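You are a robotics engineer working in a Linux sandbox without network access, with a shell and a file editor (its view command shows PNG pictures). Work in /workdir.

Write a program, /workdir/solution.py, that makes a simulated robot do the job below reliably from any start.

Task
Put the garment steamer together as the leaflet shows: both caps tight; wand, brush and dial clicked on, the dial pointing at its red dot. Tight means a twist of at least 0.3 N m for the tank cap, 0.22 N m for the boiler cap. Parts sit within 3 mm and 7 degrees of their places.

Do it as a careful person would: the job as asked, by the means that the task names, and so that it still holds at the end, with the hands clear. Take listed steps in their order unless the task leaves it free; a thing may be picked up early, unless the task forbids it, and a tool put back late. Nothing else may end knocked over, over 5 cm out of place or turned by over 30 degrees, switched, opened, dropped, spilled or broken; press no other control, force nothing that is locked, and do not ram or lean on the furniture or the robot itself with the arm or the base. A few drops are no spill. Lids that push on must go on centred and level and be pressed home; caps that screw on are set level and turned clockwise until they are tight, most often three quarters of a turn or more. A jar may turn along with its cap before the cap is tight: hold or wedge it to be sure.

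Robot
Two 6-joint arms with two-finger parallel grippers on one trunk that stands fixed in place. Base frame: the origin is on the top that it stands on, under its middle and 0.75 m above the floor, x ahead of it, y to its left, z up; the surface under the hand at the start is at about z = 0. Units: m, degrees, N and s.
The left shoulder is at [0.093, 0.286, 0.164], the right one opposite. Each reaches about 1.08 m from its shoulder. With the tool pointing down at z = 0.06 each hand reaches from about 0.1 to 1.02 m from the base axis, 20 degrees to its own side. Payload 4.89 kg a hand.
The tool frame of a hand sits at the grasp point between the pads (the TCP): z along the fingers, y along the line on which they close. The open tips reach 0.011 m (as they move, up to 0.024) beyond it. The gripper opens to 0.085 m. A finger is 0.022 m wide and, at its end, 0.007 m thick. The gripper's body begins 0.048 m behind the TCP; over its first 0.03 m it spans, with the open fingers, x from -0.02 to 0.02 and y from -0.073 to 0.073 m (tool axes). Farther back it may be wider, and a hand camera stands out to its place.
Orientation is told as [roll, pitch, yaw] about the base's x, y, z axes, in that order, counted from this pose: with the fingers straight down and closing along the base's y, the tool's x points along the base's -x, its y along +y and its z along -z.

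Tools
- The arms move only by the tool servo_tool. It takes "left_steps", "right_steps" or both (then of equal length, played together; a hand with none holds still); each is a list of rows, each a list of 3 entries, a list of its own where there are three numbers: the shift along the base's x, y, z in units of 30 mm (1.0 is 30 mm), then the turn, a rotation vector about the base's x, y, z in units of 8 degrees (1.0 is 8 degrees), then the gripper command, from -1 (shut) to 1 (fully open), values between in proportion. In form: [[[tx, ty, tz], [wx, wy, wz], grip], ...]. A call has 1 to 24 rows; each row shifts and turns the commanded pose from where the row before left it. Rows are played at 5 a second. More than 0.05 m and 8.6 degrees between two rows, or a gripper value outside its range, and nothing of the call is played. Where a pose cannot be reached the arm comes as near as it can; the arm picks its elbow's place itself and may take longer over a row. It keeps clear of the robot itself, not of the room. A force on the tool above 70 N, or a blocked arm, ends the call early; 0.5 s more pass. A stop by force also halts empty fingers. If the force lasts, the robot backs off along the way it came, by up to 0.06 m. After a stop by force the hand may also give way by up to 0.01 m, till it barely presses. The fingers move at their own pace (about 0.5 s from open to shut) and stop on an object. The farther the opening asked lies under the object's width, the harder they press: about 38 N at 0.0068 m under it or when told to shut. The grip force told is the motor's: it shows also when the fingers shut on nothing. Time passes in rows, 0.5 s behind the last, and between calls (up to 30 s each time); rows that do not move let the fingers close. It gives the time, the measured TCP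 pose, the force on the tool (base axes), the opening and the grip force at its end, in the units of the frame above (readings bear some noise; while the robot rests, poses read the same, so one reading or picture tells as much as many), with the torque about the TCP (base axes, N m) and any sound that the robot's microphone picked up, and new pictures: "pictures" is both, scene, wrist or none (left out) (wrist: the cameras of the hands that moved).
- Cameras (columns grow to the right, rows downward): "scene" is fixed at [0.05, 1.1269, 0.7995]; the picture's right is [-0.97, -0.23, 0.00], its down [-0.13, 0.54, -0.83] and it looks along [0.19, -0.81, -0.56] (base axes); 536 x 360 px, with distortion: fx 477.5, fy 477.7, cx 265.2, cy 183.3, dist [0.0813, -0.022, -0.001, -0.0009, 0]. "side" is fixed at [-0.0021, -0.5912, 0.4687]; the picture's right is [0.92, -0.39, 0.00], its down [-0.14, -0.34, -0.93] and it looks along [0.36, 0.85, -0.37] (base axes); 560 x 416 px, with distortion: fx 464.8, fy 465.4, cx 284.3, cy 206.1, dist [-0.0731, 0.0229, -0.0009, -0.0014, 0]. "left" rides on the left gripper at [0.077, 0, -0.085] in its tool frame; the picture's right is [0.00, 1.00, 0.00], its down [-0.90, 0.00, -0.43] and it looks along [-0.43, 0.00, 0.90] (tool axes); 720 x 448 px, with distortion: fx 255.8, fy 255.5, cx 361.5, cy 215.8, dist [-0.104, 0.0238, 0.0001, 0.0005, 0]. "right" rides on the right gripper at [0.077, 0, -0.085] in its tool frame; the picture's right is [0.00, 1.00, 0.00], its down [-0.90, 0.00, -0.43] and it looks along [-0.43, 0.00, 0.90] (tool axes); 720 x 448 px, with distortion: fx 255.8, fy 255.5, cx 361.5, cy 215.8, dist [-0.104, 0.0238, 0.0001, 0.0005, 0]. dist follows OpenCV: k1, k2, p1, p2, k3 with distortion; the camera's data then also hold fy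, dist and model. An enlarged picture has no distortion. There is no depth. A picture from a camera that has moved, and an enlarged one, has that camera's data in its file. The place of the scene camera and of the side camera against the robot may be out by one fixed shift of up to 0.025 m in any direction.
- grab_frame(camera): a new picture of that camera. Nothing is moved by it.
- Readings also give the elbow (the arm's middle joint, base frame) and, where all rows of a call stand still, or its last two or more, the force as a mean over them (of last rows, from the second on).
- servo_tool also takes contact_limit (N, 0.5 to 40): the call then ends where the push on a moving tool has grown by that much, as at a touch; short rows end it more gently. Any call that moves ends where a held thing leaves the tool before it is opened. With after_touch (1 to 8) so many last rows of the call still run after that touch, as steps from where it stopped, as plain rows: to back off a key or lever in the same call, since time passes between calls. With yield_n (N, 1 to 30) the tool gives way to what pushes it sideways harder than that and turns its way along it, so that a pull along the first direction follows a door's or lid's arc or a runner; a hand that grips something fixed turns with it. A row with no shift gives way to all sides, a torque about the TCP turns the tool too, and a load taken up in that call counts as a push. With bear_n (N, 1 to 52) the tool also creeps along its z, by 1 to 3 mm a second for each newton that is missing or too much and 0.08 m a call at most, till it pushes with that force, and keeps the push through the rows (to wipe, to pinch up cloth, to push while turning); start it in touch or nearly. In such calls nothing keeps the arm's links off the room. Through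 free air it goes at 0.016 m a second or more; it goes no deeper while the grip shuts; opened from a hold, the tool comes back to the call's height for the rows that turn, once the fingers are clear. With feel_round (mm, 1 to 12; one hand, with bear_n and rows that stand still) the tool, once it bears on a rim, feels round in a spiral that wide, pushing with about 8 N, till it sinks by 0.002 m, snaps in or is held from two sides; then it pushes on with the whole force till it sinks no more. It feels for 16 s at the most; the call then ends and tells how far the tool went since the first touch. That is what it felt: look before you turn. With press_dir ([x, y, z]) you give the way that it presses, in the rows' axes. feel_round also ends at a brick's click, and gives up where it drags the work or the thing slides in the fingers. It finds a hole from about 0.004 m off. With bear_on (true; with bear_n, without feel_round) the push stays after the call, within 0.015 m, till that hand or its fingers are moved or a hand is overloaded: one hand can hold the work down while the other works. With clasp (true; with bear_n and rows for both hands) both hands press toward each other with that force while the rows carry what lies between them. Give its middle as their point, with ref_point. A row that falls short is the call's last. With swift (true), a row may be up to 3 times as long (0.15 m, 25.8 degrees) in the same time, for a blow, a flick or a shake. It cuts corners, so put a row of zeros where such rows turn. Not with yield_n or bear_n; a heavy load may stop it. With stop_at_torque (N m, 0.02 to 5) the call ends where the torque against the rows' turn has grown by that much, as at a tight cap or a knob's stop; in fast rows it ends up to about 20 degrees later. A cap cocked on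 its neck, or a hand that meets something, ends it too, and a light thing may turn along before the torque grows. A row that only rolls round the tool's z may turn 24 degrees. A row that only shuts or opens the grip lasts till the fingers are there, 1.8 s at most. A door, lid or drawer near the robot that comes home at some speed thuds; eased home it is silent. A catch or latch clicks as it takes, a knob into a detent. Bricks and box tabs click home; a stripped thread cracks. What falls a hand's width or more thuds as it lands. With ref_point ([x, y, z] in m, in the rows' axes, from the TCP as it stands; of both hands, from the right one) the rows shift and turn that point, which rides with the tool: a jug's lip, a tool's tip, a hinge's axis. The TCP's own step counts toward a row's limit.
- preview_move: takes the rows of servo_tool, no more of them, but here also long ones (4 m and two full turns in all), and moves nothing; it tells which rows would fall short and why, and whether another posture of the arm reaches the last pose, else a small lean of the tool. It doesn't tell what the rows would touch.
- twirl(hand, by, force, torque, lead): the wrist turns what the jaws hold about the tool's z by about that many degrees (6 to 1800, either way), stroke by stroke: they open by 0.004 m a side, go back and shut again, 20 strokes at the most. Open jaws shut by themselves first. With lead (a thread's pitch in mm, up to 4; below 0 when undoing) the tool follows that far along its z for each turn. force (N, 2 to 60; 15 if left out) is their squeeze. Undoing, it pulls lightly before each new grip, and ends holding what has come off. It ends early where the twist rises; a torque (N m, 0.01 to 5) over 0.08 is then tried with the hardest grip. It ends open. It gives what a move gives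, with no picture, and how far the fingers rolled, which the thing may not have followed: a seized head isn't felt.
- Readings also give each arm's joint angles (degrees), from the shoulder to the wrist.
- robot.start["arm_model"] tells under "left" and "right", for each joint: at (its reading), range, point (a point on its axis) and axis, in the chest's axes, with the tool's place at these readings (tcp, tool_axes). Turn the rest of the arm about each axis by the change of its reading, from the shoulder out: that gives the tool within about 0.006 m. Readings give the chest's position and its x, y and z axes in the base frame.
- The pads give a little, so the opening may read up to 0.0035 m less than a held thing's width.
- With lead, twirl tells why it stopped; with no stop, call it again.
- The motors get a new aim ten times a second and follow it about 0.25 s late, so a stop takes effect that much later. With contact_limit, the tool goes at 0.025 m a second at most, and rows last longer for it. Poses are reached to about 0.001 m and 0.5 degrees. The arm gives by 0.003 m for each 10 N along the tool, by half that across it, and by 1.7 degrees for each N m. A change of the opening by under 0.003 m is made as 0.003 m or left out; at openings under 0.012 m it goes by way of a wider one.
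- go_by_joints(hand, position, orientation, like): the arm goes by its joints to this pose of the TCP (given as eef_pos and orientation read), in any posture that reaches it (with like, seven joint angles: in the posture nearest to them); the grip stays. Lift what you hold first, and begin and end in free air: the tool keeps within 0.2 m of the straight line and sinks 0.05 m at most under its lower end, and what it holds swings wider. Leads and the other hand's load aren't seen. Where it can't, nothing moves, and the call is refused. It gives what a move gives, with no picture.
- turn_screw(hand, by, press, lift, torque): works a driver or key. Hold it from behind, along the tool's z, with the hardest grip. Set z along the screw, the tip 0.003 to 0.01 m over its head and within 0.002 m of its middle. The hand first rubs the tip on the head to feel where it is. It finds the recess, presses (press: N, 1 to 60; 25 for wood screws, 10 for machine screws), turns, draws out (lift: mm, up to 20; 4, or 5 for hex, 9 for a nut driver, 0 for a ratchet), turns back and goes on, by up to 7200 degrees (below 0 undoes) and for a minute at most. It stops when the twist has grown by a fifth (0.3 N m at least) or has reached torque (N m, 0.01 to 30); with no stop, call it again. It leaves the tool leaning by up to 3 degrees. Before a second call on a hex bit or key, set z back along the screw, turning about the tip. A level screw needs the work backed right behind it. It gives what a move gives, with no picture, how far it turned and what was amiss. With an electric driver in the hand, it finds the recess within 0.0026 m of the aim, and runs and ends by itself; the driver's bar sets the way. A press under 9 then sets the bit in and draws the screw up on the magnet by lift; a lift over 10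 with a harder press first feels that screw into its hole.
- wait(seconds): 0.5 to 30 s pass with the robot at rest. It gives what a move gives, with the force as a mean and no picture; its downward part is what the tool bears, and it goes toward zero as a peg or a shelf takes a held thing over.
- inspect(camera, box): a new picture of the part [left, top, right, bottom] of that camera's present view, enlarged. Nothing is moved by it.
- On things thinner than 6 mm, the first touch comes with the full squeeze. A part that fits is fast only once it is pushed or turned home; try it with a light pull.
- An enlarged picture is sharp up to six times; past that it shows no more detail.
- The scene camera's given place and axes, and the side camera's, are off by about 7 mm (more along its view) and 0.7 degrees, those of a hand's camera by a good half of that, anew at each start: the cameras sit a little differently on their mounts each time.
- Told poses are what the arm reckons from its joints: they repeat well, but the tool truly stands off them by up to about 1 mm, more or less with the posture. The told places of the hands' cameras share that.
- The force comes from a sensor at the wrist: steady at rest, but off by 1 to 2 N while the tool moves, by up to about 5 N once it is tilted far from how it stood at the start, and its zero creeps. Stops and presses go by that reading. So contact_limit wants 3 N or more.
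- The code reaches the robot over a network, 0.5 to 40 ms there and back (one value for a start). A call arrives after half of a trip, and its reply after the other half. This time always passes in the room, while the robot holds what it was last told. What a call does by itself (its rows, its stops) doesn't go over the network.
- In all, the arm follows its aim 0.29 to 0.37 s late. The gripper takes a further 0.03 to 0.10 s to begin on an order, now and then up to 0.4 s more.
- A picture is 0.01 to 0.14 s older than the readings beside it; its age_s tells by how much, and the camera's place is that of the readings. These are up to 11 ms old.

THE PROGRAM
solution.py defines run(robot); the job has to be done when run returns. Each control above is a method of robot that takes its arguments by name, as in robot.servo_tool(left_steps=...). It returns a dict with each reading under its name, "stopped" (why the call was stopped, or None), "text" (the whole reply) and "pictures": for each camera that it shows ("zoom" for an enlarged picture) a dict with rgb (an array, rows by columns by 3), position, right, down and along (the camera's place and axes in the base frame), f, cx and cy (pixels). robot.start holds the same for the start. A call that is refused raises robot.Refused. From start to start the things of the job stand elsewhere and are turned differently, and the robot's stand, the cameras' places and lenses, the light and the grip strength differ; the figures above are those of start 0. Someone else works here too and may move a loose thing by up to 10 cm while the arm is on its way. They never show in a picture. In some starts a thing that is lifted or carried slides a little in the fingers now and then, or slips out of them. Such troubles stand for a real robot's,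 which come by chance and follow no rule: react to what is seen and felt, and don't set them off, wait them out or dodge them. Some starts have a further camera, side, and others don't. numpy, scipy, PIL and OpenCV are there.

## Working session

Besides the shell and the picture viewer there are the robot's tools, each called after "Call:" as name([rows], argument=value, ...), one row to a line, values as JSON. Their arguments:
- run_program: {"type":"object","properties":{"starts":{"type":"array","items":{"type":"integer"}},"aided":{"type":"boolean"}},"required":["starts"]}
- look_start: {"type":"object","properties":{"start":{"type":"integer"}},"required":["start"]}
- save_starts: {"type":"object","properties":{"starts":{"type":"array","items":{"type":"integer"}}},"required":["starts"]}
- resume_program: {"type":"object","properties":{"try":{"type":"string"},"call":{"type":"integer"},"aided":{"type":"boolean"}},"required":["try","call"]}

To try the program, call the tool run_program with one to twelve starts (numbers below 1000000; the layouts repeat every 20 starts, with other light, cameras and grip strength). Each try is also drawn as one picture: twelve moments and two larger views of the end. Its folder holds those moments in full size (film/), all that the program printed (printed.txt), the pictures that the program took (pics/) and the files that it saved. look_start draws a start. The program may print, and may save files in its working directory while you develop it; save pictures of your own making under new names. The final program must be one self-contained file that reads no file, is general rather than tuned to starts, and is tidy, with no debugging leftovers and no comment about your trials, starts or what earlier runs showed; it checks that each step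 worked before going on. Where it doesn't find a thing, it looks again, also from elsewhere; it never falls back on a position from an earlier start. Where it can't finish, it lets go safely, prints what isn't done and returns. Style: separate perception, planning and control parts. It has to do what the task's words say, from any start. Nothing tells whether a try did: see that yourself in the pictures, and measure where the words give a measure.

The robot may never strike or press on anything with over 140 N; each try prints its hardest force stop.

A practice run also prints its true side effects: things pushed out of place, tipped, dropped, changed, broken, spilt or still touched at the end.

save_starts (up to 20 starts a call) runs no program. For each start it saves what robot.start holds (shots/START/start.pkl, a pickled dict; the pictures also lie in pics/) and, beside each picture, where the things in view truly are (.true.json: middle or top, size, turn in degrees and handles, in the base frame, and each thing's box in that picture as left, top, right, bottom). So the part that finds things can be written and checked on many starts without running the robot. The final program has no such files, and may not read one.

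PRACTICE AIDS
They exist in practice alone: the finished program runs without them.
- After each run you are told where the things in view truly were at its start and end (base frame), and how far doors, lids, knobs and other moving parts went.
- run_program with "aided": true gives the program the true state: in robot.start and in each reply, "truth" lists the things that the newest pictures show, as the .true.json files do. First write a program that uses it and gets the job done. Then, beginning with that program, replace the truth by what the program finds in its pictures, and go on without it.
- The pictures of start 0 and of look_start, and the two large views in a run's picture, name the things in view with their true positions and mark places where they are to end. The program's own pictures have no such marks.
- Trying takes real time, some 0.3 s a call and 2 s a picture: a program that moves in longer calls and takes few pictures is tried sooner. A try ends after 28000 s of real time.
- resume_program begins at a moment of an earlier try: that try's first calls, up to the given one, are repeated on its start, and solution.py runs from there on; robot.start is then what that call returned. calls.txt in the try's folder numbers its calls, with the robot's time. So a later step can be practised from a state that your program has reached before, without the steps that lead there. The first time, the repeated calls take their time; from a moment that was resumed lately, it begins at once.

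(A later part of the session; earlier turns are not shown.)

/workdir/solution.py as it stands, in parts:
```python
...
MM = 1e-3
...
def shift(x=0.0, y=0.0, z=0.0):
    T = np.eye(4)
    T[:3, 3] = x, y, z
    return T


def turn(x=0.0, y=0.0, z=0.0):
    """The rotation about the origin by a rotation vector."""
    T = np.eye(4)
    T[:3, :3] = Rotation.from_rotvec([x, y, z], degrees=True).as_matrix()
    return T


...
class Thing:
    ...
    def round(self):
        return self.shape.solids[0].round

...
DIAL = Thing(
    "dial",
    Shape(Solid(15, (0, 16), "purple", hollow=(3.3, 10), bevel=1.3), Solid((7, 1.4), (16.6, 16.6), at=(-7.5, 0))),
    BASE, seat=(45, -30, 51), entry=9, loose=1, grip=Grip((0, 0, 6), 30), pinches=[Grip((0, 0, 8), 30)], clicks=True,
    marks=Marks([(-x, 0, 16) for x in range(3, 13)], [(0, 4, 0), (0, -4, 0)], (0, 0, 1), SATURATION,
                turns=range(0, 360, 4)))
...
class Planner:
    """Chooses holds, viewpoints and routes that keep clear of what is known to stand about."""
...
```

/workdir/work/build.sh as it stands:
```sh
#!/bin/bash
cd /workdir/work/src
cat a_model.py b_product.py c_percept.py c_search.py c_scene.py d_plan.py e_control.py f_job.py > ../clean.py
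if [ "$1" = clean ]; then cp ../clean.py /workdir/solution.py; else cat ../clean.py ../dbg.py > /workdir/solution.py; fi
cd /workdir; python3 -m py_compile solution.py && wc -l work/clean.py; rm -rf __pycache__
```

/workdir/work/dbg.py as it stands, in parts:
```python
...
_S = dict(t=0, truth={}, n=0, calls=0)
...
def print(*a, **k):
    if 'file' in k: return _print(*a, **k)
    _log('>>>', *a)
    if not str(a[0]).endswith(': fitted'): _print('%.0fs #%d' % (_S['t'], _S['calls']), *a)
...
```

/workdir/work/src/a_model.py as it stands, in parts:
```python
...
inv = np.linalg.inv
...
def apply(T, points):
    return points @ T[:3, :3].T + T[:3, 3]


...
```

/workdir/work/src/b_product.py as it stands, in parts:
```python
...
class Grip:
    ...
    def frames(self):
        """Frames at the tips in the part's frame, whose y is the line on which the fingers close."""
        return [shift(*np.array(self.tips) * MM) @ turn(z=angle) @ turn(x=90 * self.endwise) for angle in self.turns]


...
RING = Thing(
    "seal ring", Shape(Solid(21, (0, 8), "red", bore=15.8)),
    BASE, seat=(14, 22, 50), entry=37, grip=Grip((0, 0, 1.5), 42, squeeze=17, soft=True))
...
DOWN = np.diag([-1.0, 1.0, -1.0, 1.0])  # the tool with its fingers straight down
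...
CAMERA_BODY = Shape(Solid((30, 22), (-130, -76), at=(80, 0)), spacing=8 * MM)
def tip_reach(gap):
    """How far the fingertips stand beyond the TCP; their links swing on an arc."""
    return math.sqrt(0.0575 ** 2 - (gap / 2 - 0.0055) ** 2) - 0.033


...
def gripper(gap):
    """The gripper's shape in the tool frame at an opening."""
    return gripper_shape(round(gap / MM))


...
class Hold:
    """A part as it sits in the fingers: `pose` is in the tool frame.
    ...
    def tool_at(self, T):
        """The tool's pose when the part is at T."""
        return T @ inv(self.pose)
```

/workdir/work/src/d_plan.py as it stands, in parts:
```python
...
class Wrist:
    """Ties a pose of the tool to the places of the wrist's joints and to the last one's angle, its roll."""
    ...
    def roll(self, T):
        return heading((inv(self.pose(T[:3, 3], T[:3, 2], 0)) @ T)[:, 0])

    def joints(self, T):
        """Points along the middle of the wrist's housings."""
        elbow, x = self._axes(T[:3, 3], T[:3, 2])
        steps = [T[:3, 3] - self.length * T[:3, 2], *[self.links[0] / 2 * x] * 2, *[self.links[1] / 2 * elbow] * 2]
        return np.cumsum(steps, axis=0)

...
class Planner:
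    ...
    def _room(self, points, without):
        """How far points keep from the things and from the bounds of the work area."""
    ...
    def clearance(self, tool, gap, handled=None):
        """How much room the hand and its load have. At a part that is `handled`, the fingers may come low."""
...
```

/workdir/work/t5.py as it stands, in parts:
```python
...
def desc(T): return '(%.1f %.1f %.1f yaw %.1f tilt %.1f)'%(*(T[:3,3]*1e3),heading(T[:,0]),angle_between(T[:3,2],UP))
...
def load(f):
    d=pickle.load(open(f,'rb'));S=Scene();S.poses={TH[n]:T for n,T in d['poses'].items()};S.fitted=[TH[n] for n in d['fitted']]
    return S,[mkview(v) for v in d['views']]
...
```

View /workdir/work/m.png

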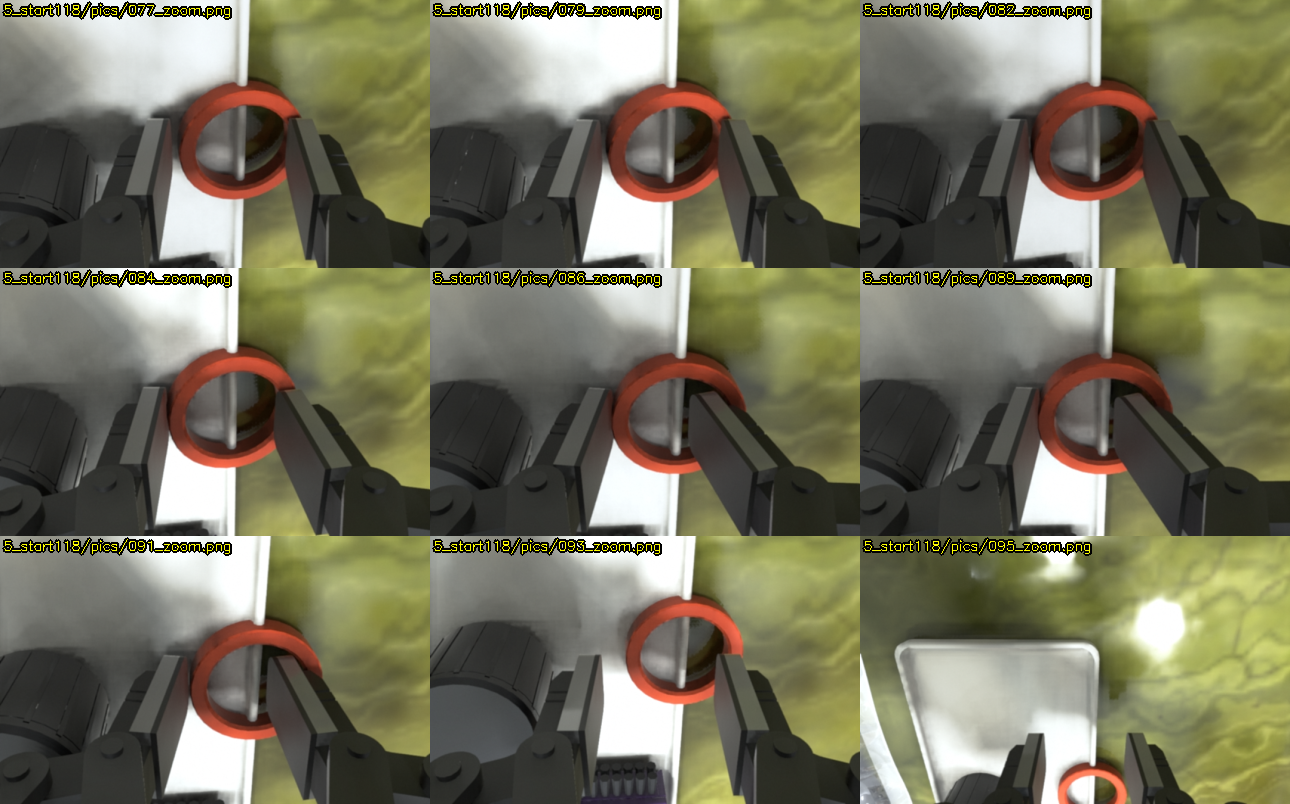

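```bash
cd /workdir; grep -h "twirl" runs/034_start1{07,12,15}/log.txt | cut -c1-60,130-420; grep -n "twirl" runs/034_start112/calls.txt | cut -c1-300
```

```text
 224.6 #102     . twirl 0 {'hand': 'right', 'by': 1200, 'for1.3] F [0.2, -0.9, -0.5] Tz -0.03 gap 61.9 0.0 fingers rolled: 784.0 | strokes: 7 | stopped: the twist at the wrist rose to the torque asked for
 404.1 #207     . twirl 0 {'hand': 'right', 'by': 1200, 'for8] [-0.5, -0.1, 27.7] F [-0.2, -0.1, -0.4] Tz -0.02 gap 68.1 0.1 fingers rolled: 399.0 | strokes: 5 | stopped: the twist at the wrist rose to the torque asked for
 230.8 #103     . twirl 0 {'hand': 'right', 'by': 1200, 'for72.7] F [-0.4, 0.0, 0.3] Tz 0.02 gap 61.1 0.0 fingers rolled: 777.0 | strokes: 7 | stopped: the twist at the wrist rose to the torque asked for
 408.4 #204     . twirl 0 {'hand': 'right', 'by': 1200, 'for.5] [-0.4, 0.1, 39.5] F [0.0, -0.1, 0.1] Tz 0.02 gap 68.0 0.1 fingers rolled: 407.0 | strokes: 5 | stopped: the twist at the wrist rose to the torque asked for
 287.1 #132     . twirl 0 {'hand': 'right', 'by': 1200, 'for3.8] F [-0.3, -0.3, -0.1] Tz 0.0 gap 61.2 0.1 fingers rolled: 786.0 | strokes: 7 | stopped: the twist at the wrist rose to the torque asked for
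 483.9 #240     . twirl 0 {'hand': 'right', 'by': 1200, 'for4] [0.3, 0.2, 86.5] F [0.2, 0.0, -0.1] Tz -0.02 gap 67.5 0.1 fingers rolled: 420.0 | strokes: 5 | stopped: the twist at the wrist rose to the torque asked for
103:103 230.8 s twirl
204:204 408.4 s twirl
```

```bash
cd /workdir/work; cat > inject.py <<'E'

# ---- practice-only: wrong first aims ----
_spin = Planner.spin; _done = set()
def spin(self, tool):
    part = self.scene.load.part; s = _spin(self, tool)
    if 'rng' not in _S: _S['rng'] = np.random.default_rng(int(_S['job'].arm.robot.start['pictures']['right']['rgb'].sum()))
    if part in _done: return s
    _done.add(part); rng = _S['rng']
    if part is DIAL and DIALERR: print('INJECT dial'); return turn(z=DIALERR) @ s
    if not OFF: return s
    a = rng.uniform(0, 360); r = rng.uniform(*OFF); print('INJECT', part.name, round(r, 1))
    return turn(z=a) @ shift(r * MM) @ turn(z=-a) @ s
Planner.spin = spin
E
./build.sh; cat inject.py >> ../solution.py; echo "DIALERR=12; OFF=(2,5)" >> ../solution.py
```

```text
1665 work/clean.py
```

Call:
run_program(starts=[108,110,112], aided=true)

```text
start 108: the program ran to its end; ended at 404 s after 192 calls; force stops 0; side effects: none; picture: runs/036_start108/film.png
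truly, at the start (base frame, m): steamer base middle [0.316, 0.089, 0.036], turned 47.0 degrees; limescale trap middle [0.245, 0.328, 0.032], turned -90.0 degrees; seal ring middle [0.22, -0.104, 0.008], turned -68.0 degrees; water tank middle [0.415, 0.3, 0.045], turned -90.0 degrees; filter cartridge middle [0.33, 0.326, 0.039], turned -90.0 degrees; boiler cap middle [0.293, -0.09, 0.022], turned -90.0 degrees; steam dial middle [0.211, 0.282, 0.012], turned -140.0 degrees; tank cap middle [0.285, 0.28, 0.02], turned -90.0 degrees; steam wand middle [0.429, -0.092, 0.072], turned -90.0 degrees; fabric brush middle [0.36, -0.091, 0.013], turned -90.0 degrees; front flap middle [0.57, 0.533, 0.295], turned to 0.0 degrees (shut 0.0, open 90.0); front flap middle [0.572, 0.537, 0.211], turned to 0.0 degrees (shut 0.0, open 90.0); front flap middle [0.575, 0.523, 0.379], turned to 0.0 degrees (shut 0.0, open 90.0); steamer leaflet middle [0.69, 0.108, 0.3], turned -90.0 degrees; front flap middle [0.569, 0.506, 0.462], turned to 0.0 degrees (shut 0.0, open 90.0); front flap middle [0.578, 0.54, 0.127], turned to 0.0 degrees (shut 0.0, open 90.0)
truly, at the end (base frame, m): steamer base middle [0.332, 0.144, 0.041], turned 53.0 degrees; limescale trap middle [0.321, 0.168, 0.065], turned -97.0 degrees; seal ring middle [0.322, 0.168, 0.059], turned -18.0 degrees; water tank middle [0.415, 0.3, 0.045], turned -90.0 degrees; filter cartridge middle [0.33, 0.326, 0.039], turned -90.0 degrees; boiler cap middle [0.322, 0.167, 0.081], turned -29.0 degrees; steam dial middle [0.383, 0.162, 0.064], turned 65.0 degrees; tank cap middle [0.285, 0.28, 0.02], turned -90.0 degrees; steam wand middle [0.429, -0.092, 0.072], turned -90.0 degrees; fabric brush middle [0.36, -0.091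, 0.013], turned -90.0 degrees; front flap middle [0.579, 0.165, 0.127], turned to 0.0 degrees (shut 0.0, open 90.0); front flap middle [0.573, 0.166, 0.043], turned to 0.0 degrees (shut 0.0, open 90.0); steamer leaflet middle [0.69, 0.108, 0.3], turned -90.0 degrees; tank tray middle [0.325, 0.3, 0.012], turned -90.0 degrees; mailer box lid middle [0.728, 0.164, 0.166], turned to -0.0 degrees (shut 0.0, open 112.0); mailer box middle [0.727, 0.164, 0.126], turned -90.0 degrees
truly, parts that move: front flap turns from 0 (shut) to 90 (open) degrees: 0 at the start, 0 to 0 on the way, 0 at the end; front flap turns from 0 (shut) to 90 (open) degrees: 0 at the start, 0 to 0 on the way, 0 at the end; front flap turns from 0 (shut) to 90 (open) degrees: 0 at the start, 0 to 0 on the way, 0 at the end; front flap turns from 0 (shut) to 90 (open) degrees: 0 at the start, 0 to 0 on the way, 0 at the end; front flap turns from 0 (shut) to 90 (open) degrees: 0 at the start, 0 to 0 on the way, 0 at the end; front flap turns from 0 (shut) to 90 (open) degrees: 0 at the start, 0 to 0 on the way, 0 at the end; front flap turns from 0 (shut) to 90 (open) degrees: 0 at the start, 0 to 0 on the way, 0 at the end; front flap turns from 0 (shut) to 90 (open) degrees: 0 at the start, 0 to 0 on the way, 0 at the end
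67s #37 INJECT limescale trap 2.9
98s #64 INJECT seal ring 2.9
130s #88 INJECT boiler cap 3.2
243s #115 INJECT dial
264s #133 dial: it is not home
283s #148 dial: stopped in row 4 (right hand): the held thing left the tool; the commanded pose is now the measured one
378s #181 dial: it cannot be reached
385s #184 dial: it cannot be reached
392s #187 dial: it cannot be reached
399s #190 dial: it cannot be reached
403s #191 Stopped: gave up on the dial
404s #192 Not done: dial, water tank, filter, tank cap, wand, brush

start 110: the program ran to its end; ended at 678 s after 340 calls; force stops 0; side effects: none; picture: runs/036_start110/film.png
truly, at the start (base frame, m): steamer base middle [0.317, 0.093, 0.036], turned -100.0 degrees; limescale trap middle [0.245, 0.328, 0.032], turned -90.0 degrees; seal ring middle [0.217, -0.1, 0.008], turned -90.0 degrees; water tank middle [0.415, 0.3, 0.045], turned -90.0 degrees; filter cartridge middle [0.33, 0.326, 0.039], turned -90.0 degrees; boiler cap middle [0.289, -0.1, 0.022], turned -90.0 degrees; steam dial middle [0.211, 0.282, 0.012], turned -140.0 degrees; tank cap middle [0.285, 0.28, 0.02], turned -90.0 degrees; steam wand middle [0.425, -0.1, 0.072], turned -90.0 degrees; fabric brush middle [0.357, -0.1, 0.013], turned -90.0 degrees; front flap middle [0.57, 0.533, 0.295], turned to 0.0 degrees (shut 0.0, open 90.0); front flap middle [0.572, 0.537, 0.211], turned to 0.0 degrees (shut 0.0, open 90.0); front flap middle [0.575, 0.523, 0.379], turned to 0.0 degrees (shut 0.0, open 90.0); front flap middle [0.578, 0.54, 0.127], turned to 0.0 degrees (shut 0.0, open 90.0); front flap middle [0.569, 0.506, 0.462], turned to 0.0 degrees (shut 0.0, open 90.0); steamer leaflet middle [0.69, 0.108,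 0.3], turned -90.0 degrees
truly, at the end (base frame, m): steamer base middle [0.152, 0.09, 0.036], turned -123.0 degrees; limescale trap middle [0.162, 0.066, 0.06], turned -108.0 degrees; seal ring middle [0.162, 0.066, 0.054], turned 168.0 degrees; water tank middle [0.184, 0.14, 0.091], turned -122.0 degrees; filter cartridge middle [0.184, 0.14, 0.112], turned -52.0 degrees; boiler cap middle [0.163, 0.066, 0.075], turned 60.0 degrees; steam dial middle [0.102, 0.068, 0.059], turned -119.0 degrees; tank cap middle [0.184, 0.14, 0.137], turned 145.0 degrees; steam wand middle [0.13, 0.015, 0.118], turned -123.0 degrees; fabric brush middle [0.127, 0.018, 0.18], turned -122.0 degrees; wand tray middle [0.325, -0.1, 0.011], turned -90.0 degrees; tank tray middle [0.325, 0.3, 0.012], turned -90.0 degrees
truly, parts that move: front flap turns from 0 (shut) to 90 (open) degrees: 0 at the start, 0 to 0 on the way, 0 at the end; front flap turns from 0 (shut) to 90 (open) degrees: 0 at the start, 0 to 0 on the way, 0 at the end; front flap turns from 0 (shut) to 90 (open) degrees: 0 at the start, 0 to 0 on the way, 0 at the end; front flap turns from 0 (shut) to 90 (open) degrees: 0 at the start, 0 to 0 on the way, 0 at the end; front flap turns from 0 (shut) to 90 (open) degrees: 0 at the start, 0 to 0 on the way, 0 at the end; front flap turns from 0 (shut) to 90 (open) degrees: 0 at the start, 0 to 0 on the way, 0 at the end; front flap turns from 0 (shut) to 90 (open) degrees: 0 at the start, 0 to 0 on the way, 0 at the end; front flap turns from 0 (shut) to 90 (open) degrees: 0 at the start, 0 to 0 on the way, 0 at the end
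70s #37 INJECT limescale trap 3.8
103s #65 INJECT seal ring 2.9
138s #89 INJECT boiler cap 3.8
261s #117 INJECT dial
281s #134 dial: it is not home
366s #182 dial: it is not home
408s #212 INJECT water tank 4.8
443s #236 INJECT filter 4.1
474s #260 INJECT tank cap 2.9
621s #300 INJECT wand 3.4
652s #324 INJECT brush 3.2
678s #340 The steamer is put together.

start 112: the program ran to its end; ended at 201 s after 115 calls; force stops 0; side effects: none; picture: runs/036_start112/film.png
truly, at the start (base frame, m): steamer base middle [0.271, 0.086, 0.036], turned -101.0 degrees; limescale trap middle [0.245, 0.328, 0.032], turned -90.0 degrees; seal ring middle [0.224, -0.112, 0.008], turned -47.0 degrees; water tank middle [0.415, 0.3, 0.045], turned -90.0 degrees; filter cartridge middle [0.33, 0.326, 0.039], turned -90.0 degrees; boiler cap middle [0.289, -0.1, 0.022], turned -90.0 degrees; steam dial middle [0.211, 0.282, 0.012], turned -140.0 degrees; tank cap middle [0.285, 0.28, 0.02], turned -90.0 degrees; steam wand middle [0.425, -0.1, 0.072], turned -90.0 degrees; fabric brush middle [0.357, -0.1, 0.013], turned -90.0 degrees; steamer leaflet middle [0.687, 0.106, 0.3], turned -91.0 degrees; dust flap middle [0.725, -0.006, 0.132], turned to 0.0 degrees (shut 0.0, open 60.0); front flap middle [0.57, 0.533, 0.295], turned to 0.0 degrees (shut 0.0, open 90.0); front flap middle [0.572, 0.537, 0.211], turned to 0.0 degrees (shut 0.0, open 90.0); front flap middle [0.575, 0.523, 0.379], turned to 0.0 degrees (shut 0.0, open 90.0); front flap middle [0.578, 0.165, 0.127], turned to 0.0 degrees (shut 0.0, open 90.0)
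truly, at the end (base frame, m): steamer base middle [0.271, 0.086, 0.036], turned -101.0 degrees; limescale trap middle [0.288, 0.068, 0.06], turned -100.0 degrees; seal ring middle [0.286, 0.067, 0.069], turned -44.0 degrees; water tank middle [0.415, 0.3, 0.045], turned -90.0 degrees; filter cartridge middle [0.33, 0.326, 0.039], turned -90.0 degrees; boiler cap middle [0.289, -0.1, 0.022], turned -90.0 degrees; steam dial middle [0.211, 0.282, 0.012], turned -140.0 degrees; tank cap middle [0.285, 0.28, 0.02], turned -90.0 degrees; steam wand middle [0.425, -0.1, 0.072], turned -90.0 degrees; fabric brush middle [0.357, -0.1, 0.013], turned -90.0 degrees; front flap middle [0.578, 0.165, 0.127], turned to 0.0 degrees (shut 0.0, open 90.0); wand tray middle [0.325, -0.1, 0.011], turned -90.0 degrees; front flap middle [0.571, 0.166, 0.043], turned to 0.0 degrees (shut 0.0, open 90.0); tank tray middle [0.325, 0.3, 0.012], turned -90.0 degrees; steamer leaflet middle [0.687, 0.106, 0.3], turned -91.0 degrees; mailer box lid middle [0.727, 0.161, 0.166], turned to -0.0 degrees (shut 0.0, open 112.0)
truly, parts that move: dust flap turns from 0 (shut) to 60 (open) degrees: 0 at the start, 0 to 0 on the way, 0 at the end; front flap turns from 0 (shut) to 90 (open) degrees: 0 at the start, 0 to 0 on the way, 0 at the end; front flap turns from 0 (shut) to 90 (open) degrees: 0 at the start, 0 to 0 on the way, 0 at the end; front flap turns from 0 (shut) to 90 (open) degrees: 0 at the start, 0 to 0 on the way, 0 at the end; front flap turns from 0 (shut) to 90 (open) degrees: 0 at the start, 0 to 0 on the way, 0 at the end; front flap turns from 0 (shut) to 90 (open) degrees: 0 at the start, 0 to 0 on the way, 0 at the end; front flap turns from 0 (shut) to 90 (open) degrees: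 0 at the start, 0 to 0 on the way, 0 at the end; front flap turns from 0 (shut) to 90 (open) degrees: 0 at the start, 0 to 0 on the way, 0 at the end
69s #37 INJECT limescale trap 3.7
105s #65 INJECT seal ring 3.0
135s #85 seal ring: stopped in row 6 (right hand): the held thing left the tool; the commanded pose is now the measured one
140s #87 seal ring: it is not properly in the fingers
187s #104 seal ring: it cannot be reached
190s #107 seal ring: it cannot be reached
194s #110 seal ring: it cannot be reached
197s #113 seal ring: it cannot be reached
200s #114 Stopped: gave up on the seal ring
201s #115 Not done: seal ring, boiler cap, dial, water tank, filter, tank cap, wand, brush
```

```bash
cd /workdir; sed -n '/#134 >>> dial/,/#156 /p' runs/036_start110/log.txt | cut -c1-230 | head -36
```

```text
 280.7 #134 >>> dial: it is not home
 284.5 #135     . servo 9 {'contact_limit': 10} [269.8, 58.8, 162.7] [-0.2, 0.1, 149.0] F [1.1, -0.1, -0.2] Tz 0.0 gap 40.8 0.1 
 286.5 #136     . servo 5  [218.5, 56.1, 162.8] [0.0, 0.0, 179.3] F [1.2, -0.2, 0.1] Tz 0.01 gap 40.8 0.0 
 287.3 #137     . servo 1  [219.3, 56.3, 122.0] [0.1, -0.1, 179.2] F [0.7, 0.3, -0.4] Tz 0.01 gap 40.8 0.0 
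 287.3 #138 confirm dial True (276.2 55.3 49.9 yaw -90.8 tilt 0.0) [0.89] o38 TRUE [0.276, 0.055, 0.059] yaw -91.0 tilt 0 z [0.051, 0.067] [0.3, -0.9, 0.0, 11.4]
 287.3 #138 face dial True (276.2 55.3 49.9 yaw -90.8 tilt 0.0) 0.82
 289.0 #139     . servo 2  [276.4, 55.1, 122.3] [0.1, -0.2, 179.2] F [0.3, -0.2, -0.3] Tz 0.01 gap 40.8 0.1 
 289.9 #140     . servo 1  [276.4, 55.3, 102.0] [0.1, -0.1, 179.2] F [0.9, 0.0, 0.0] Tz 0.02 gap 40.8 0.0 
 289.9 #141 confirm dial True (276.2 55.3 50.1 yaw -90.6 tilt 0.0) [0.89, 0.7] o39 TRUE [0.276, 0.055, 0.059] yaw -91.0 tilt 0 z [0.051, 0.067] [0.3, -0.7, 0.0, 11.6]
 291.8 #142     . servo 5 {'contact_limit': 6} [276.3, 55.4, 79.7] [0.1, -0.1, 179.2] F [0.3, -0.1, -0.4] Tz 0.02 gap 40.8 0.2 
 292.8 #143     . servo 1  [276.3, 55.1, 79.8] [0.1, 0.0, 179.7] F [0.3, -1.8, 0.4] Tz -0.03 gap 30.0 36.1 
 294.9 #144     . servo 6 {'contact_limit': 30} [276.7, 55.4, 103.4] [0.2, -0.1, 179.5] F [3.0, 0.3, -13.7] Tz -0.16 gap 30.0 35.7 
 296.4 #145     . servo 4  [200.9, 71.6, 105.4] [0.2, 0.4, 167.7] F [2.8, 0.2, -12.0] Tz -0.1 gap 30.0 35.3 
 296.4 #147 load dial 0.76 moved [-1.5, -0.3, 0.8] rot [0.4, -9.9, 5.9] depth 11.0 (199.6 72.1 74.8 yaw -108.2 tilt 9.5) o40 TRUE [0.201, 0.071, 0.083] yaw -107.0 tilt 11 z [0.072, 0.094]
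 296.4 #147 host base False (315.1 93.2 -0.2 yaw -102.2 tilt 0.0) [0.07] o41 TRUE [0.244, 0.096, 0.052] yaw -118.0 tilt 11 z [-0.001, 0.105]
 299.3 #148     . servo 7  [200.5, 71.7, 280.0] [0.1, 0.3, 167.9] F [1.0, 0.1, -0.6] Tz 0.0 gap 29.2 35.6 heard: pop
 304.5 #149     . servo 22  [299.8, 261.1, 280.8] [0.1, 0.1, 0.0] F [0.7, -0.3, -0.1] Tz 0.01 gap 29.2 35.3 
 306.3 #151     . servo 5  [400.3, 260.1, 280.3] [0.1, 0.2, 0.1] F [0.3, -0.2, -0.5] Tz 0.0 gap 29.2 35.7 
 308.6 #153     . servo 8  [400.1, 80.6, 280.0] [-0.2, 0.1, 0.1] F [0.5, 0.0, -1.2] Tz 0.0 gap 29.2 35.6 
 310.4 #155     . servo 5  [299.3, 80.7, 279.8] [-0.2, -0.1, 0.0] F [1.2, 0.0, -0.5] Tz 0.01 gap 29.2 35.8 
 312.8 #157     . servo 8  [300.1, -100.2, 279.7] [0.2, 0.0, 0.2] F [1.1, 0.2, -0.9] Tz 0.0 gap 29.2 35.6 
 314.5 #159     . servo 5  [400.4, -100.0, 280.0] [0.2, 0.0, -0.2] F [1.1, -0.7, 0.1] Tz 0.02 gap 29.2 35.8 
 314.5 #160 find_base True (153.9 90.0 0.0 yaw -121.3 tilt 0.0)
 314.5 #160 survey 42 missing: ['dial']
 326.6 #161     . servo 20  [35.1, 100.0, 279.9] [-0.3, -0.2, 154.6] F [0.6, -0.1, -0.6] Tz 0.0 gap 29.2 35.9 
 328.6 #162     . servo 7  [34.8, 100.5, 104.6] [-0.2, -0.2, 154.5] F [0.6, -0.1, -0.6] Tz 0.01 gap 29.2 35.6 
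 328.6 #164 load dial 0.49 moved [2.3, -0.2, 1.3] rot [-0.0, 0.0, 9.1] depth 9.7 (35.6 100.8 72.7 yaw -130.5 tilt 10.2) o43 TRUE [0.034, 0.1, 0.08] yaw -123.0 tilt 46 z [0.062, 0.098]
 328.6 #164 host base True (151.6 90.4 0.2 yaw -121.2 tilt 0.0) [0.89] o44 TRUE [0.152, 0.09, 0.036] yaw -121.0 tilt 0 z [0.0, 0.072]
 330.7 #165     . servo 4  [96.5, 69.9, 105.3] [2.5, 9.4, 164.2] F [0.9, -0.7, -1.2] Tz 0.01 gap 29.2 35.7 
 331.5 #166     . servo 1  [96.8, 69.5, 101.0] [2.5, 9.4, 164.1] F [1.4, -0.2, -0.6] Tz 0.0 gap 29.2 36.1 
 331.5 #167 load dial 0.48 moved [-0.1, -0.0, -0.0] rot [0.0, 0.0, 0.4] depth 9.7 (102.2 67.1 69.7 yaw -121.5 tilt 0.2) o45 TRUE [0.1, 0.067, 0.076] yaw -115.0 tilt 36 z [0.059, 0.094]
 331.5 #168 host base True (151.6 90.4 0.2 yaw -121.2 tilt 0.0) [0.89, 0.91] o46 TRUE [0.152, 0.09, 0.036] yaw -121.0 tilt 0 z [0.0, 0.072]
 333.8 #169     . servo 3 {'contact_limit': 10} [97.0, 69.9, 97.8] [2.5, 9.7, 164.5] F [1.3, -0.6, 0.3] Tz 0.02 gap 29.2 35.7 stopped in row 3 (right hand): the force on the tool changed by as much as was asked; the commanded pose
 344.1 #170     . servo 2 {'bear_n': 12, 'feel_round': 4, 'press_dir': [0, 0, -1]} [99.7, 69.4, 86.7] [2.4, 11.5, 164.5] F [1.6, -0.1, 0.6] Tz 0.0 gap 29.6 35.5 the right tool went since the first touch: [0.0022, -0.0006, -0.0107]
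 345.8 #171     . servo 5 {'contact_limit': 8} [99.4, 68.9, 102.3] [2.4, 11.5, 164.5] F [1.8, -0.8, -0.8] Tz -0.01 gap 29.6 35.7 
 346.7 #173     . servo 1  [96.8, 69.8, 102.2] [2.3, 9.9, 164.5] F [1.0, 0.3, -0.3] Tz -0.02 gap 29.6 35.5 
```

```bash
cd /workdir; sed -n '/#65 >>> INJ/,/#104 >>>/p' runs/036_start112/log.txt | grep -v "280\.\|279\." | cut -c1-260 | head -44
```

```text
 105.1 #65 >>> INJECT seal ring 3.0
 106.9 #66     . servo 4  [224.2, -112.7, 132.8] [0.3, -0.1, 45.0] F [-0.4, -0.1, -0.5] Tz 0.0 gap 25.7 4.2 
 109.5 #67     . servo 10  [334.6, 129.6, 133.1] [0.2, 0.2, 53.7] F [-0.4, -0.3, -0.3] Tz 0.0 gap 25.7 3.5 
 109.5 #69 load seal ring 0.67 moved [-0.1, 0.9, -0.0] rot [0.0, -0.0, -0.0] depth 5.7 (334.0 130.5 106.7 yaw 8.7 tilt 0.3) o12 TRUE [0.335, 0.13, 0.111] yaw -38.0 tilt 0 z [0.107, 0.115]
 109.5 #69 host base True (269.9 86.1 0.4 yaw -101.2 tilt 0.0) [0.79] o13 TRUE [0.271, 0.086, 0.036] yaw -101.0 tilt 0 z [0.0, 0.072]
 111.8 #70     . servo 4  [288.6, 64.2, 133.1] [0.2, -0.1, 53.7] F [-0.2, 0.1, -0.1] Tz 0.0 gap 25.7 4.3 
 112.7 #71     . servo 1  [287.4, 64.1, 123.7] [0.2, 0.1, 53.7] F [-0.2, 0.2, -0.1] Tz 0.03 gap 25.7 4.3 
 112.7 #72 load seal ring 0.72 moved [0.1, 0.6, 0.0] rot [0.0, 0.0, 0.0] depth 5.7 (286.2 65.3 97.3 yaw 8.7 tilt 0.2) o14 TRUE [0.287, 0.065, 0.102] yaw -38.0 tilt 0 z [0.098, 0.106]
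 112.7 #73 host base True (269.8 86.1 0.3 yaw -101.2 tilt 0.0) [0.78, 0.82] o15 TRUE [0.271, 0.086, 0.036] yaw -101.0 tilt 0 z [0.0, 0.072]
 115.2 #74     . servo 3 {'contact_limit': 5} [287.9, 64.3, 116.7] [0.2, 0.1, 53.7] F [0.0, -0.3, 0.5] Tz 0.02 gap 25.7 4.0 
 117.4 #75     . servo 15 {'contact_limit': 5} [287.7, 64.6, 99.3] [0.2, 0.1, 53.7] F [-0.5, -0.3, 0.4] Tz 0.01 gap 41.6 40.2 stopped in row 9 (right hand): the force on the tool changed by as much as was asked; the commanded pose now l
 125.3 #76     . servo 2 {'bear_n': 12, 'feel_round': 4, 'press_dir': [0, 0, -1]} [286.2, 64.4, 89.9] [-0.7, -2.3, 53.3] F [0.4, 0.3, 1.1] Tz 0.03 gap 41.9 40.9 the right tool went since the first touch: [-0.0017, -0.0002, -0.0061] | stopped in row 2 (right ha
 128.4 #77     . servo 12 {'contact_limit': 8} [286.1, 64.1, 123.6] [-0.7, -2.3, 53.3] F [-0.4, -0.3, -0.1] Tz 0.02 gap 26.1 4.1 
 129.3 #79     . servo 1  [286.4, 64.1, 133.3] [-0.7, -2.3, 53.3] F [-0.2, -0.1, -0.2] Tz 0.0 gap 26.1 4.4 
 130.1 #80     . servo 1  [287.7, 64.0, 133.7] [0.0, -0.2, 53.7] F [-0.3, -0.2, 0.0] Tz 0.01 gap 26.1 4.4 
 131.0 #81     . servo 1  [287.7, 64.1, 123.9] [0.0, -0.1, 53.8] F [-0.1, -0.2, 0.2] Tz 0.03 gap 26.1 4.1 
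 131.0 #82 load seal ring 0.44 moved [-0.4, 0.2, -0.0] rot [-0.0, 0.0, -0.0] depth 5.7 (286.7 65.7 97.5 yaw 8.8 tilt 0.1) o16 TRUE [0.289, 0.064, 0.098] yaw -39.0 tilt 28 z [0.085, 0.111]
 131.0 #83 host base True (269.9 86.1 0.2 yaw -101.3 tilt 0.0) [0.79, 0.81] o17 TRUE [0.271, 0.086, 0.036] yaw -101.0 tilt 0 z [0.0, 0.072]
 133.4 #84     . servo 3 {'contact_limit': 5} [287.6, 64.1, 116.0] [0.0, -0.1, 53.8] F [-0.1, 0.0, -0.1] Tz 0.02 gap 26.1 3.9 
 135.3 #85     . servo 15 {'contact_limit': 5} [289.8, 64.5, 104.6] [-0.5, -0.6, 53.7] F [1.4, -0.4, 2.0] Tz 0.02 gap 24.4 1.2 stopped in row 6 (right hand): the held thing left the tool; the commanded pose is now the measured one
 135.3 #85 >>> seal ring: stopped in row 6 (right hand): the held thing left the tool; the commanded pose is now the measured one
 137.6 #86     . servo 8 {'contact_limit': 10} [288.2, 64.7, 144.4] [-0.3, -0.6, 53.7] F [0.1, 0.0, 0.1] Tz 0.0 gap 24.4 0.0 
 140.0 #87     . servo 6 {'contact_limit': 10} [288.4, 64.6, 169.9] [-0.3, -0.6, 53.7] F [-0.3, -0.1, -0.1] Tz 0.01 gap 24.4 0.1 
 140.0 #87 >>> seal ring: it is not properly in the fingers
 142.3 #88     . servo 8 {'contact_limit': 10} [287.8, 64.1, 209.7] [-0.3, -0.6, 53.7] F [0.0, 0.3, -0.3] Tz 0.0 gap 24.4 0.1 
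 153.8 #101 survey 18 missing: []
 153.8 #101   found seal ring (288.2 67.9 65.6 yaw -72.8 tilt 35.0) 0.64
 186.9 #103     . servo 4  [343.3, 67.2, 143.1] [0.0, 0.2, 0.1] F [-0.4, 0.1, 0.5] Tz 0.02 gap 24.4 0.1 
 186.9 #104 confirm seal ring True (288.1 68.2 65.1 yaw -72.0 tilt 35.0) [0.79] o19 TRUE [0.286, 0.067, 0.069] yaw -44.0 tilt 34 z [0.05, 0.089] [0.6, 14.9, 35.0, 0.0]
 186.9 #104 >>> seal ring: it cannot be reached
```

```bash
cd /workdir/work; cat > t21.py <<'E'
from t5 import *
S,V=load('../runs/036_start112/c019.pkl')
st=pickle.load(open('/workdir/shots/12/start.pkl','rb'))
W=Wrist(st,'right');P=Planner(S,W)
T=S.poses[RING];print(desc(T),T[:3,2])
grip=RING.grip
for fr in grip.frames()[::2]:
    h=Hold(RING,grip,inv(fr@DOWN@shift(z=-tip_reach(grip.held_gap))));tool=h.tool_at(T)
    j=W.joints(tool)
    pts=apply(tool,gripper(grip.open_gap).skin)
    print(round(W.roll(tool)),'clear %.1f'%(P.clearance(tool,grip.open_gap,RING)/MM),'hand %.1f'%(P._room(pts,RING)/MM),'cam %.1f'%(P._room(apply(tool,CAMERA_BODY.skin),RING)/MM),'joints %.1f'%((P._room(j,None)-W.RADIUS)/MM),'xmin %.3f'%j[:,0].min())
E
python3 t21.py
```

```text
(288.2 67.9 65.6 yaw -72.8 tilt 35.0) [-0.54780239 -0.17000727  0.81915204]
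129 clear 0.0 hand 0.0 cam 66.8 joints 219.5 xmin 0.100
99 clear -0.6 hand -0.6 cam 52.9 joints 219.5 xmin 0.100
69 clear 1.7 hand 1.7 cam 49.0 joints 219.5 xmin 0.100
39 clear 1.5 hand 1.5 cam 39.8 joints 219.5 xmin 0.100
9 clear 4.2 hand 4.2 cam 37.7 joints 219.5 xmin 0.100
-21 clear -0.6 hand -0.6 cam 48.6 joints 219.5 xmin 0.100
-51 clear 0.0 hand 0.0 cam 66.8 joints 219.5 xmin 0.100
-81 clear -0.6 hand -0.6 cam 68.7 joints 219.5 xmin 0.100
-111 clear 1.7 hand 1.7 cam 228.7 joints 219.5 xmin 0.100
-141 clear 1.5 hand 1.5 cam 229.9 joints 219.5 xmin 0.100
-171 clear 4.2 hand 4.2 cam 250.0 joints 219.5 xmin 0.100
159 clear -0.6 hand -0.6 cam 68.7 joints 219.5 xmin 0.100
```

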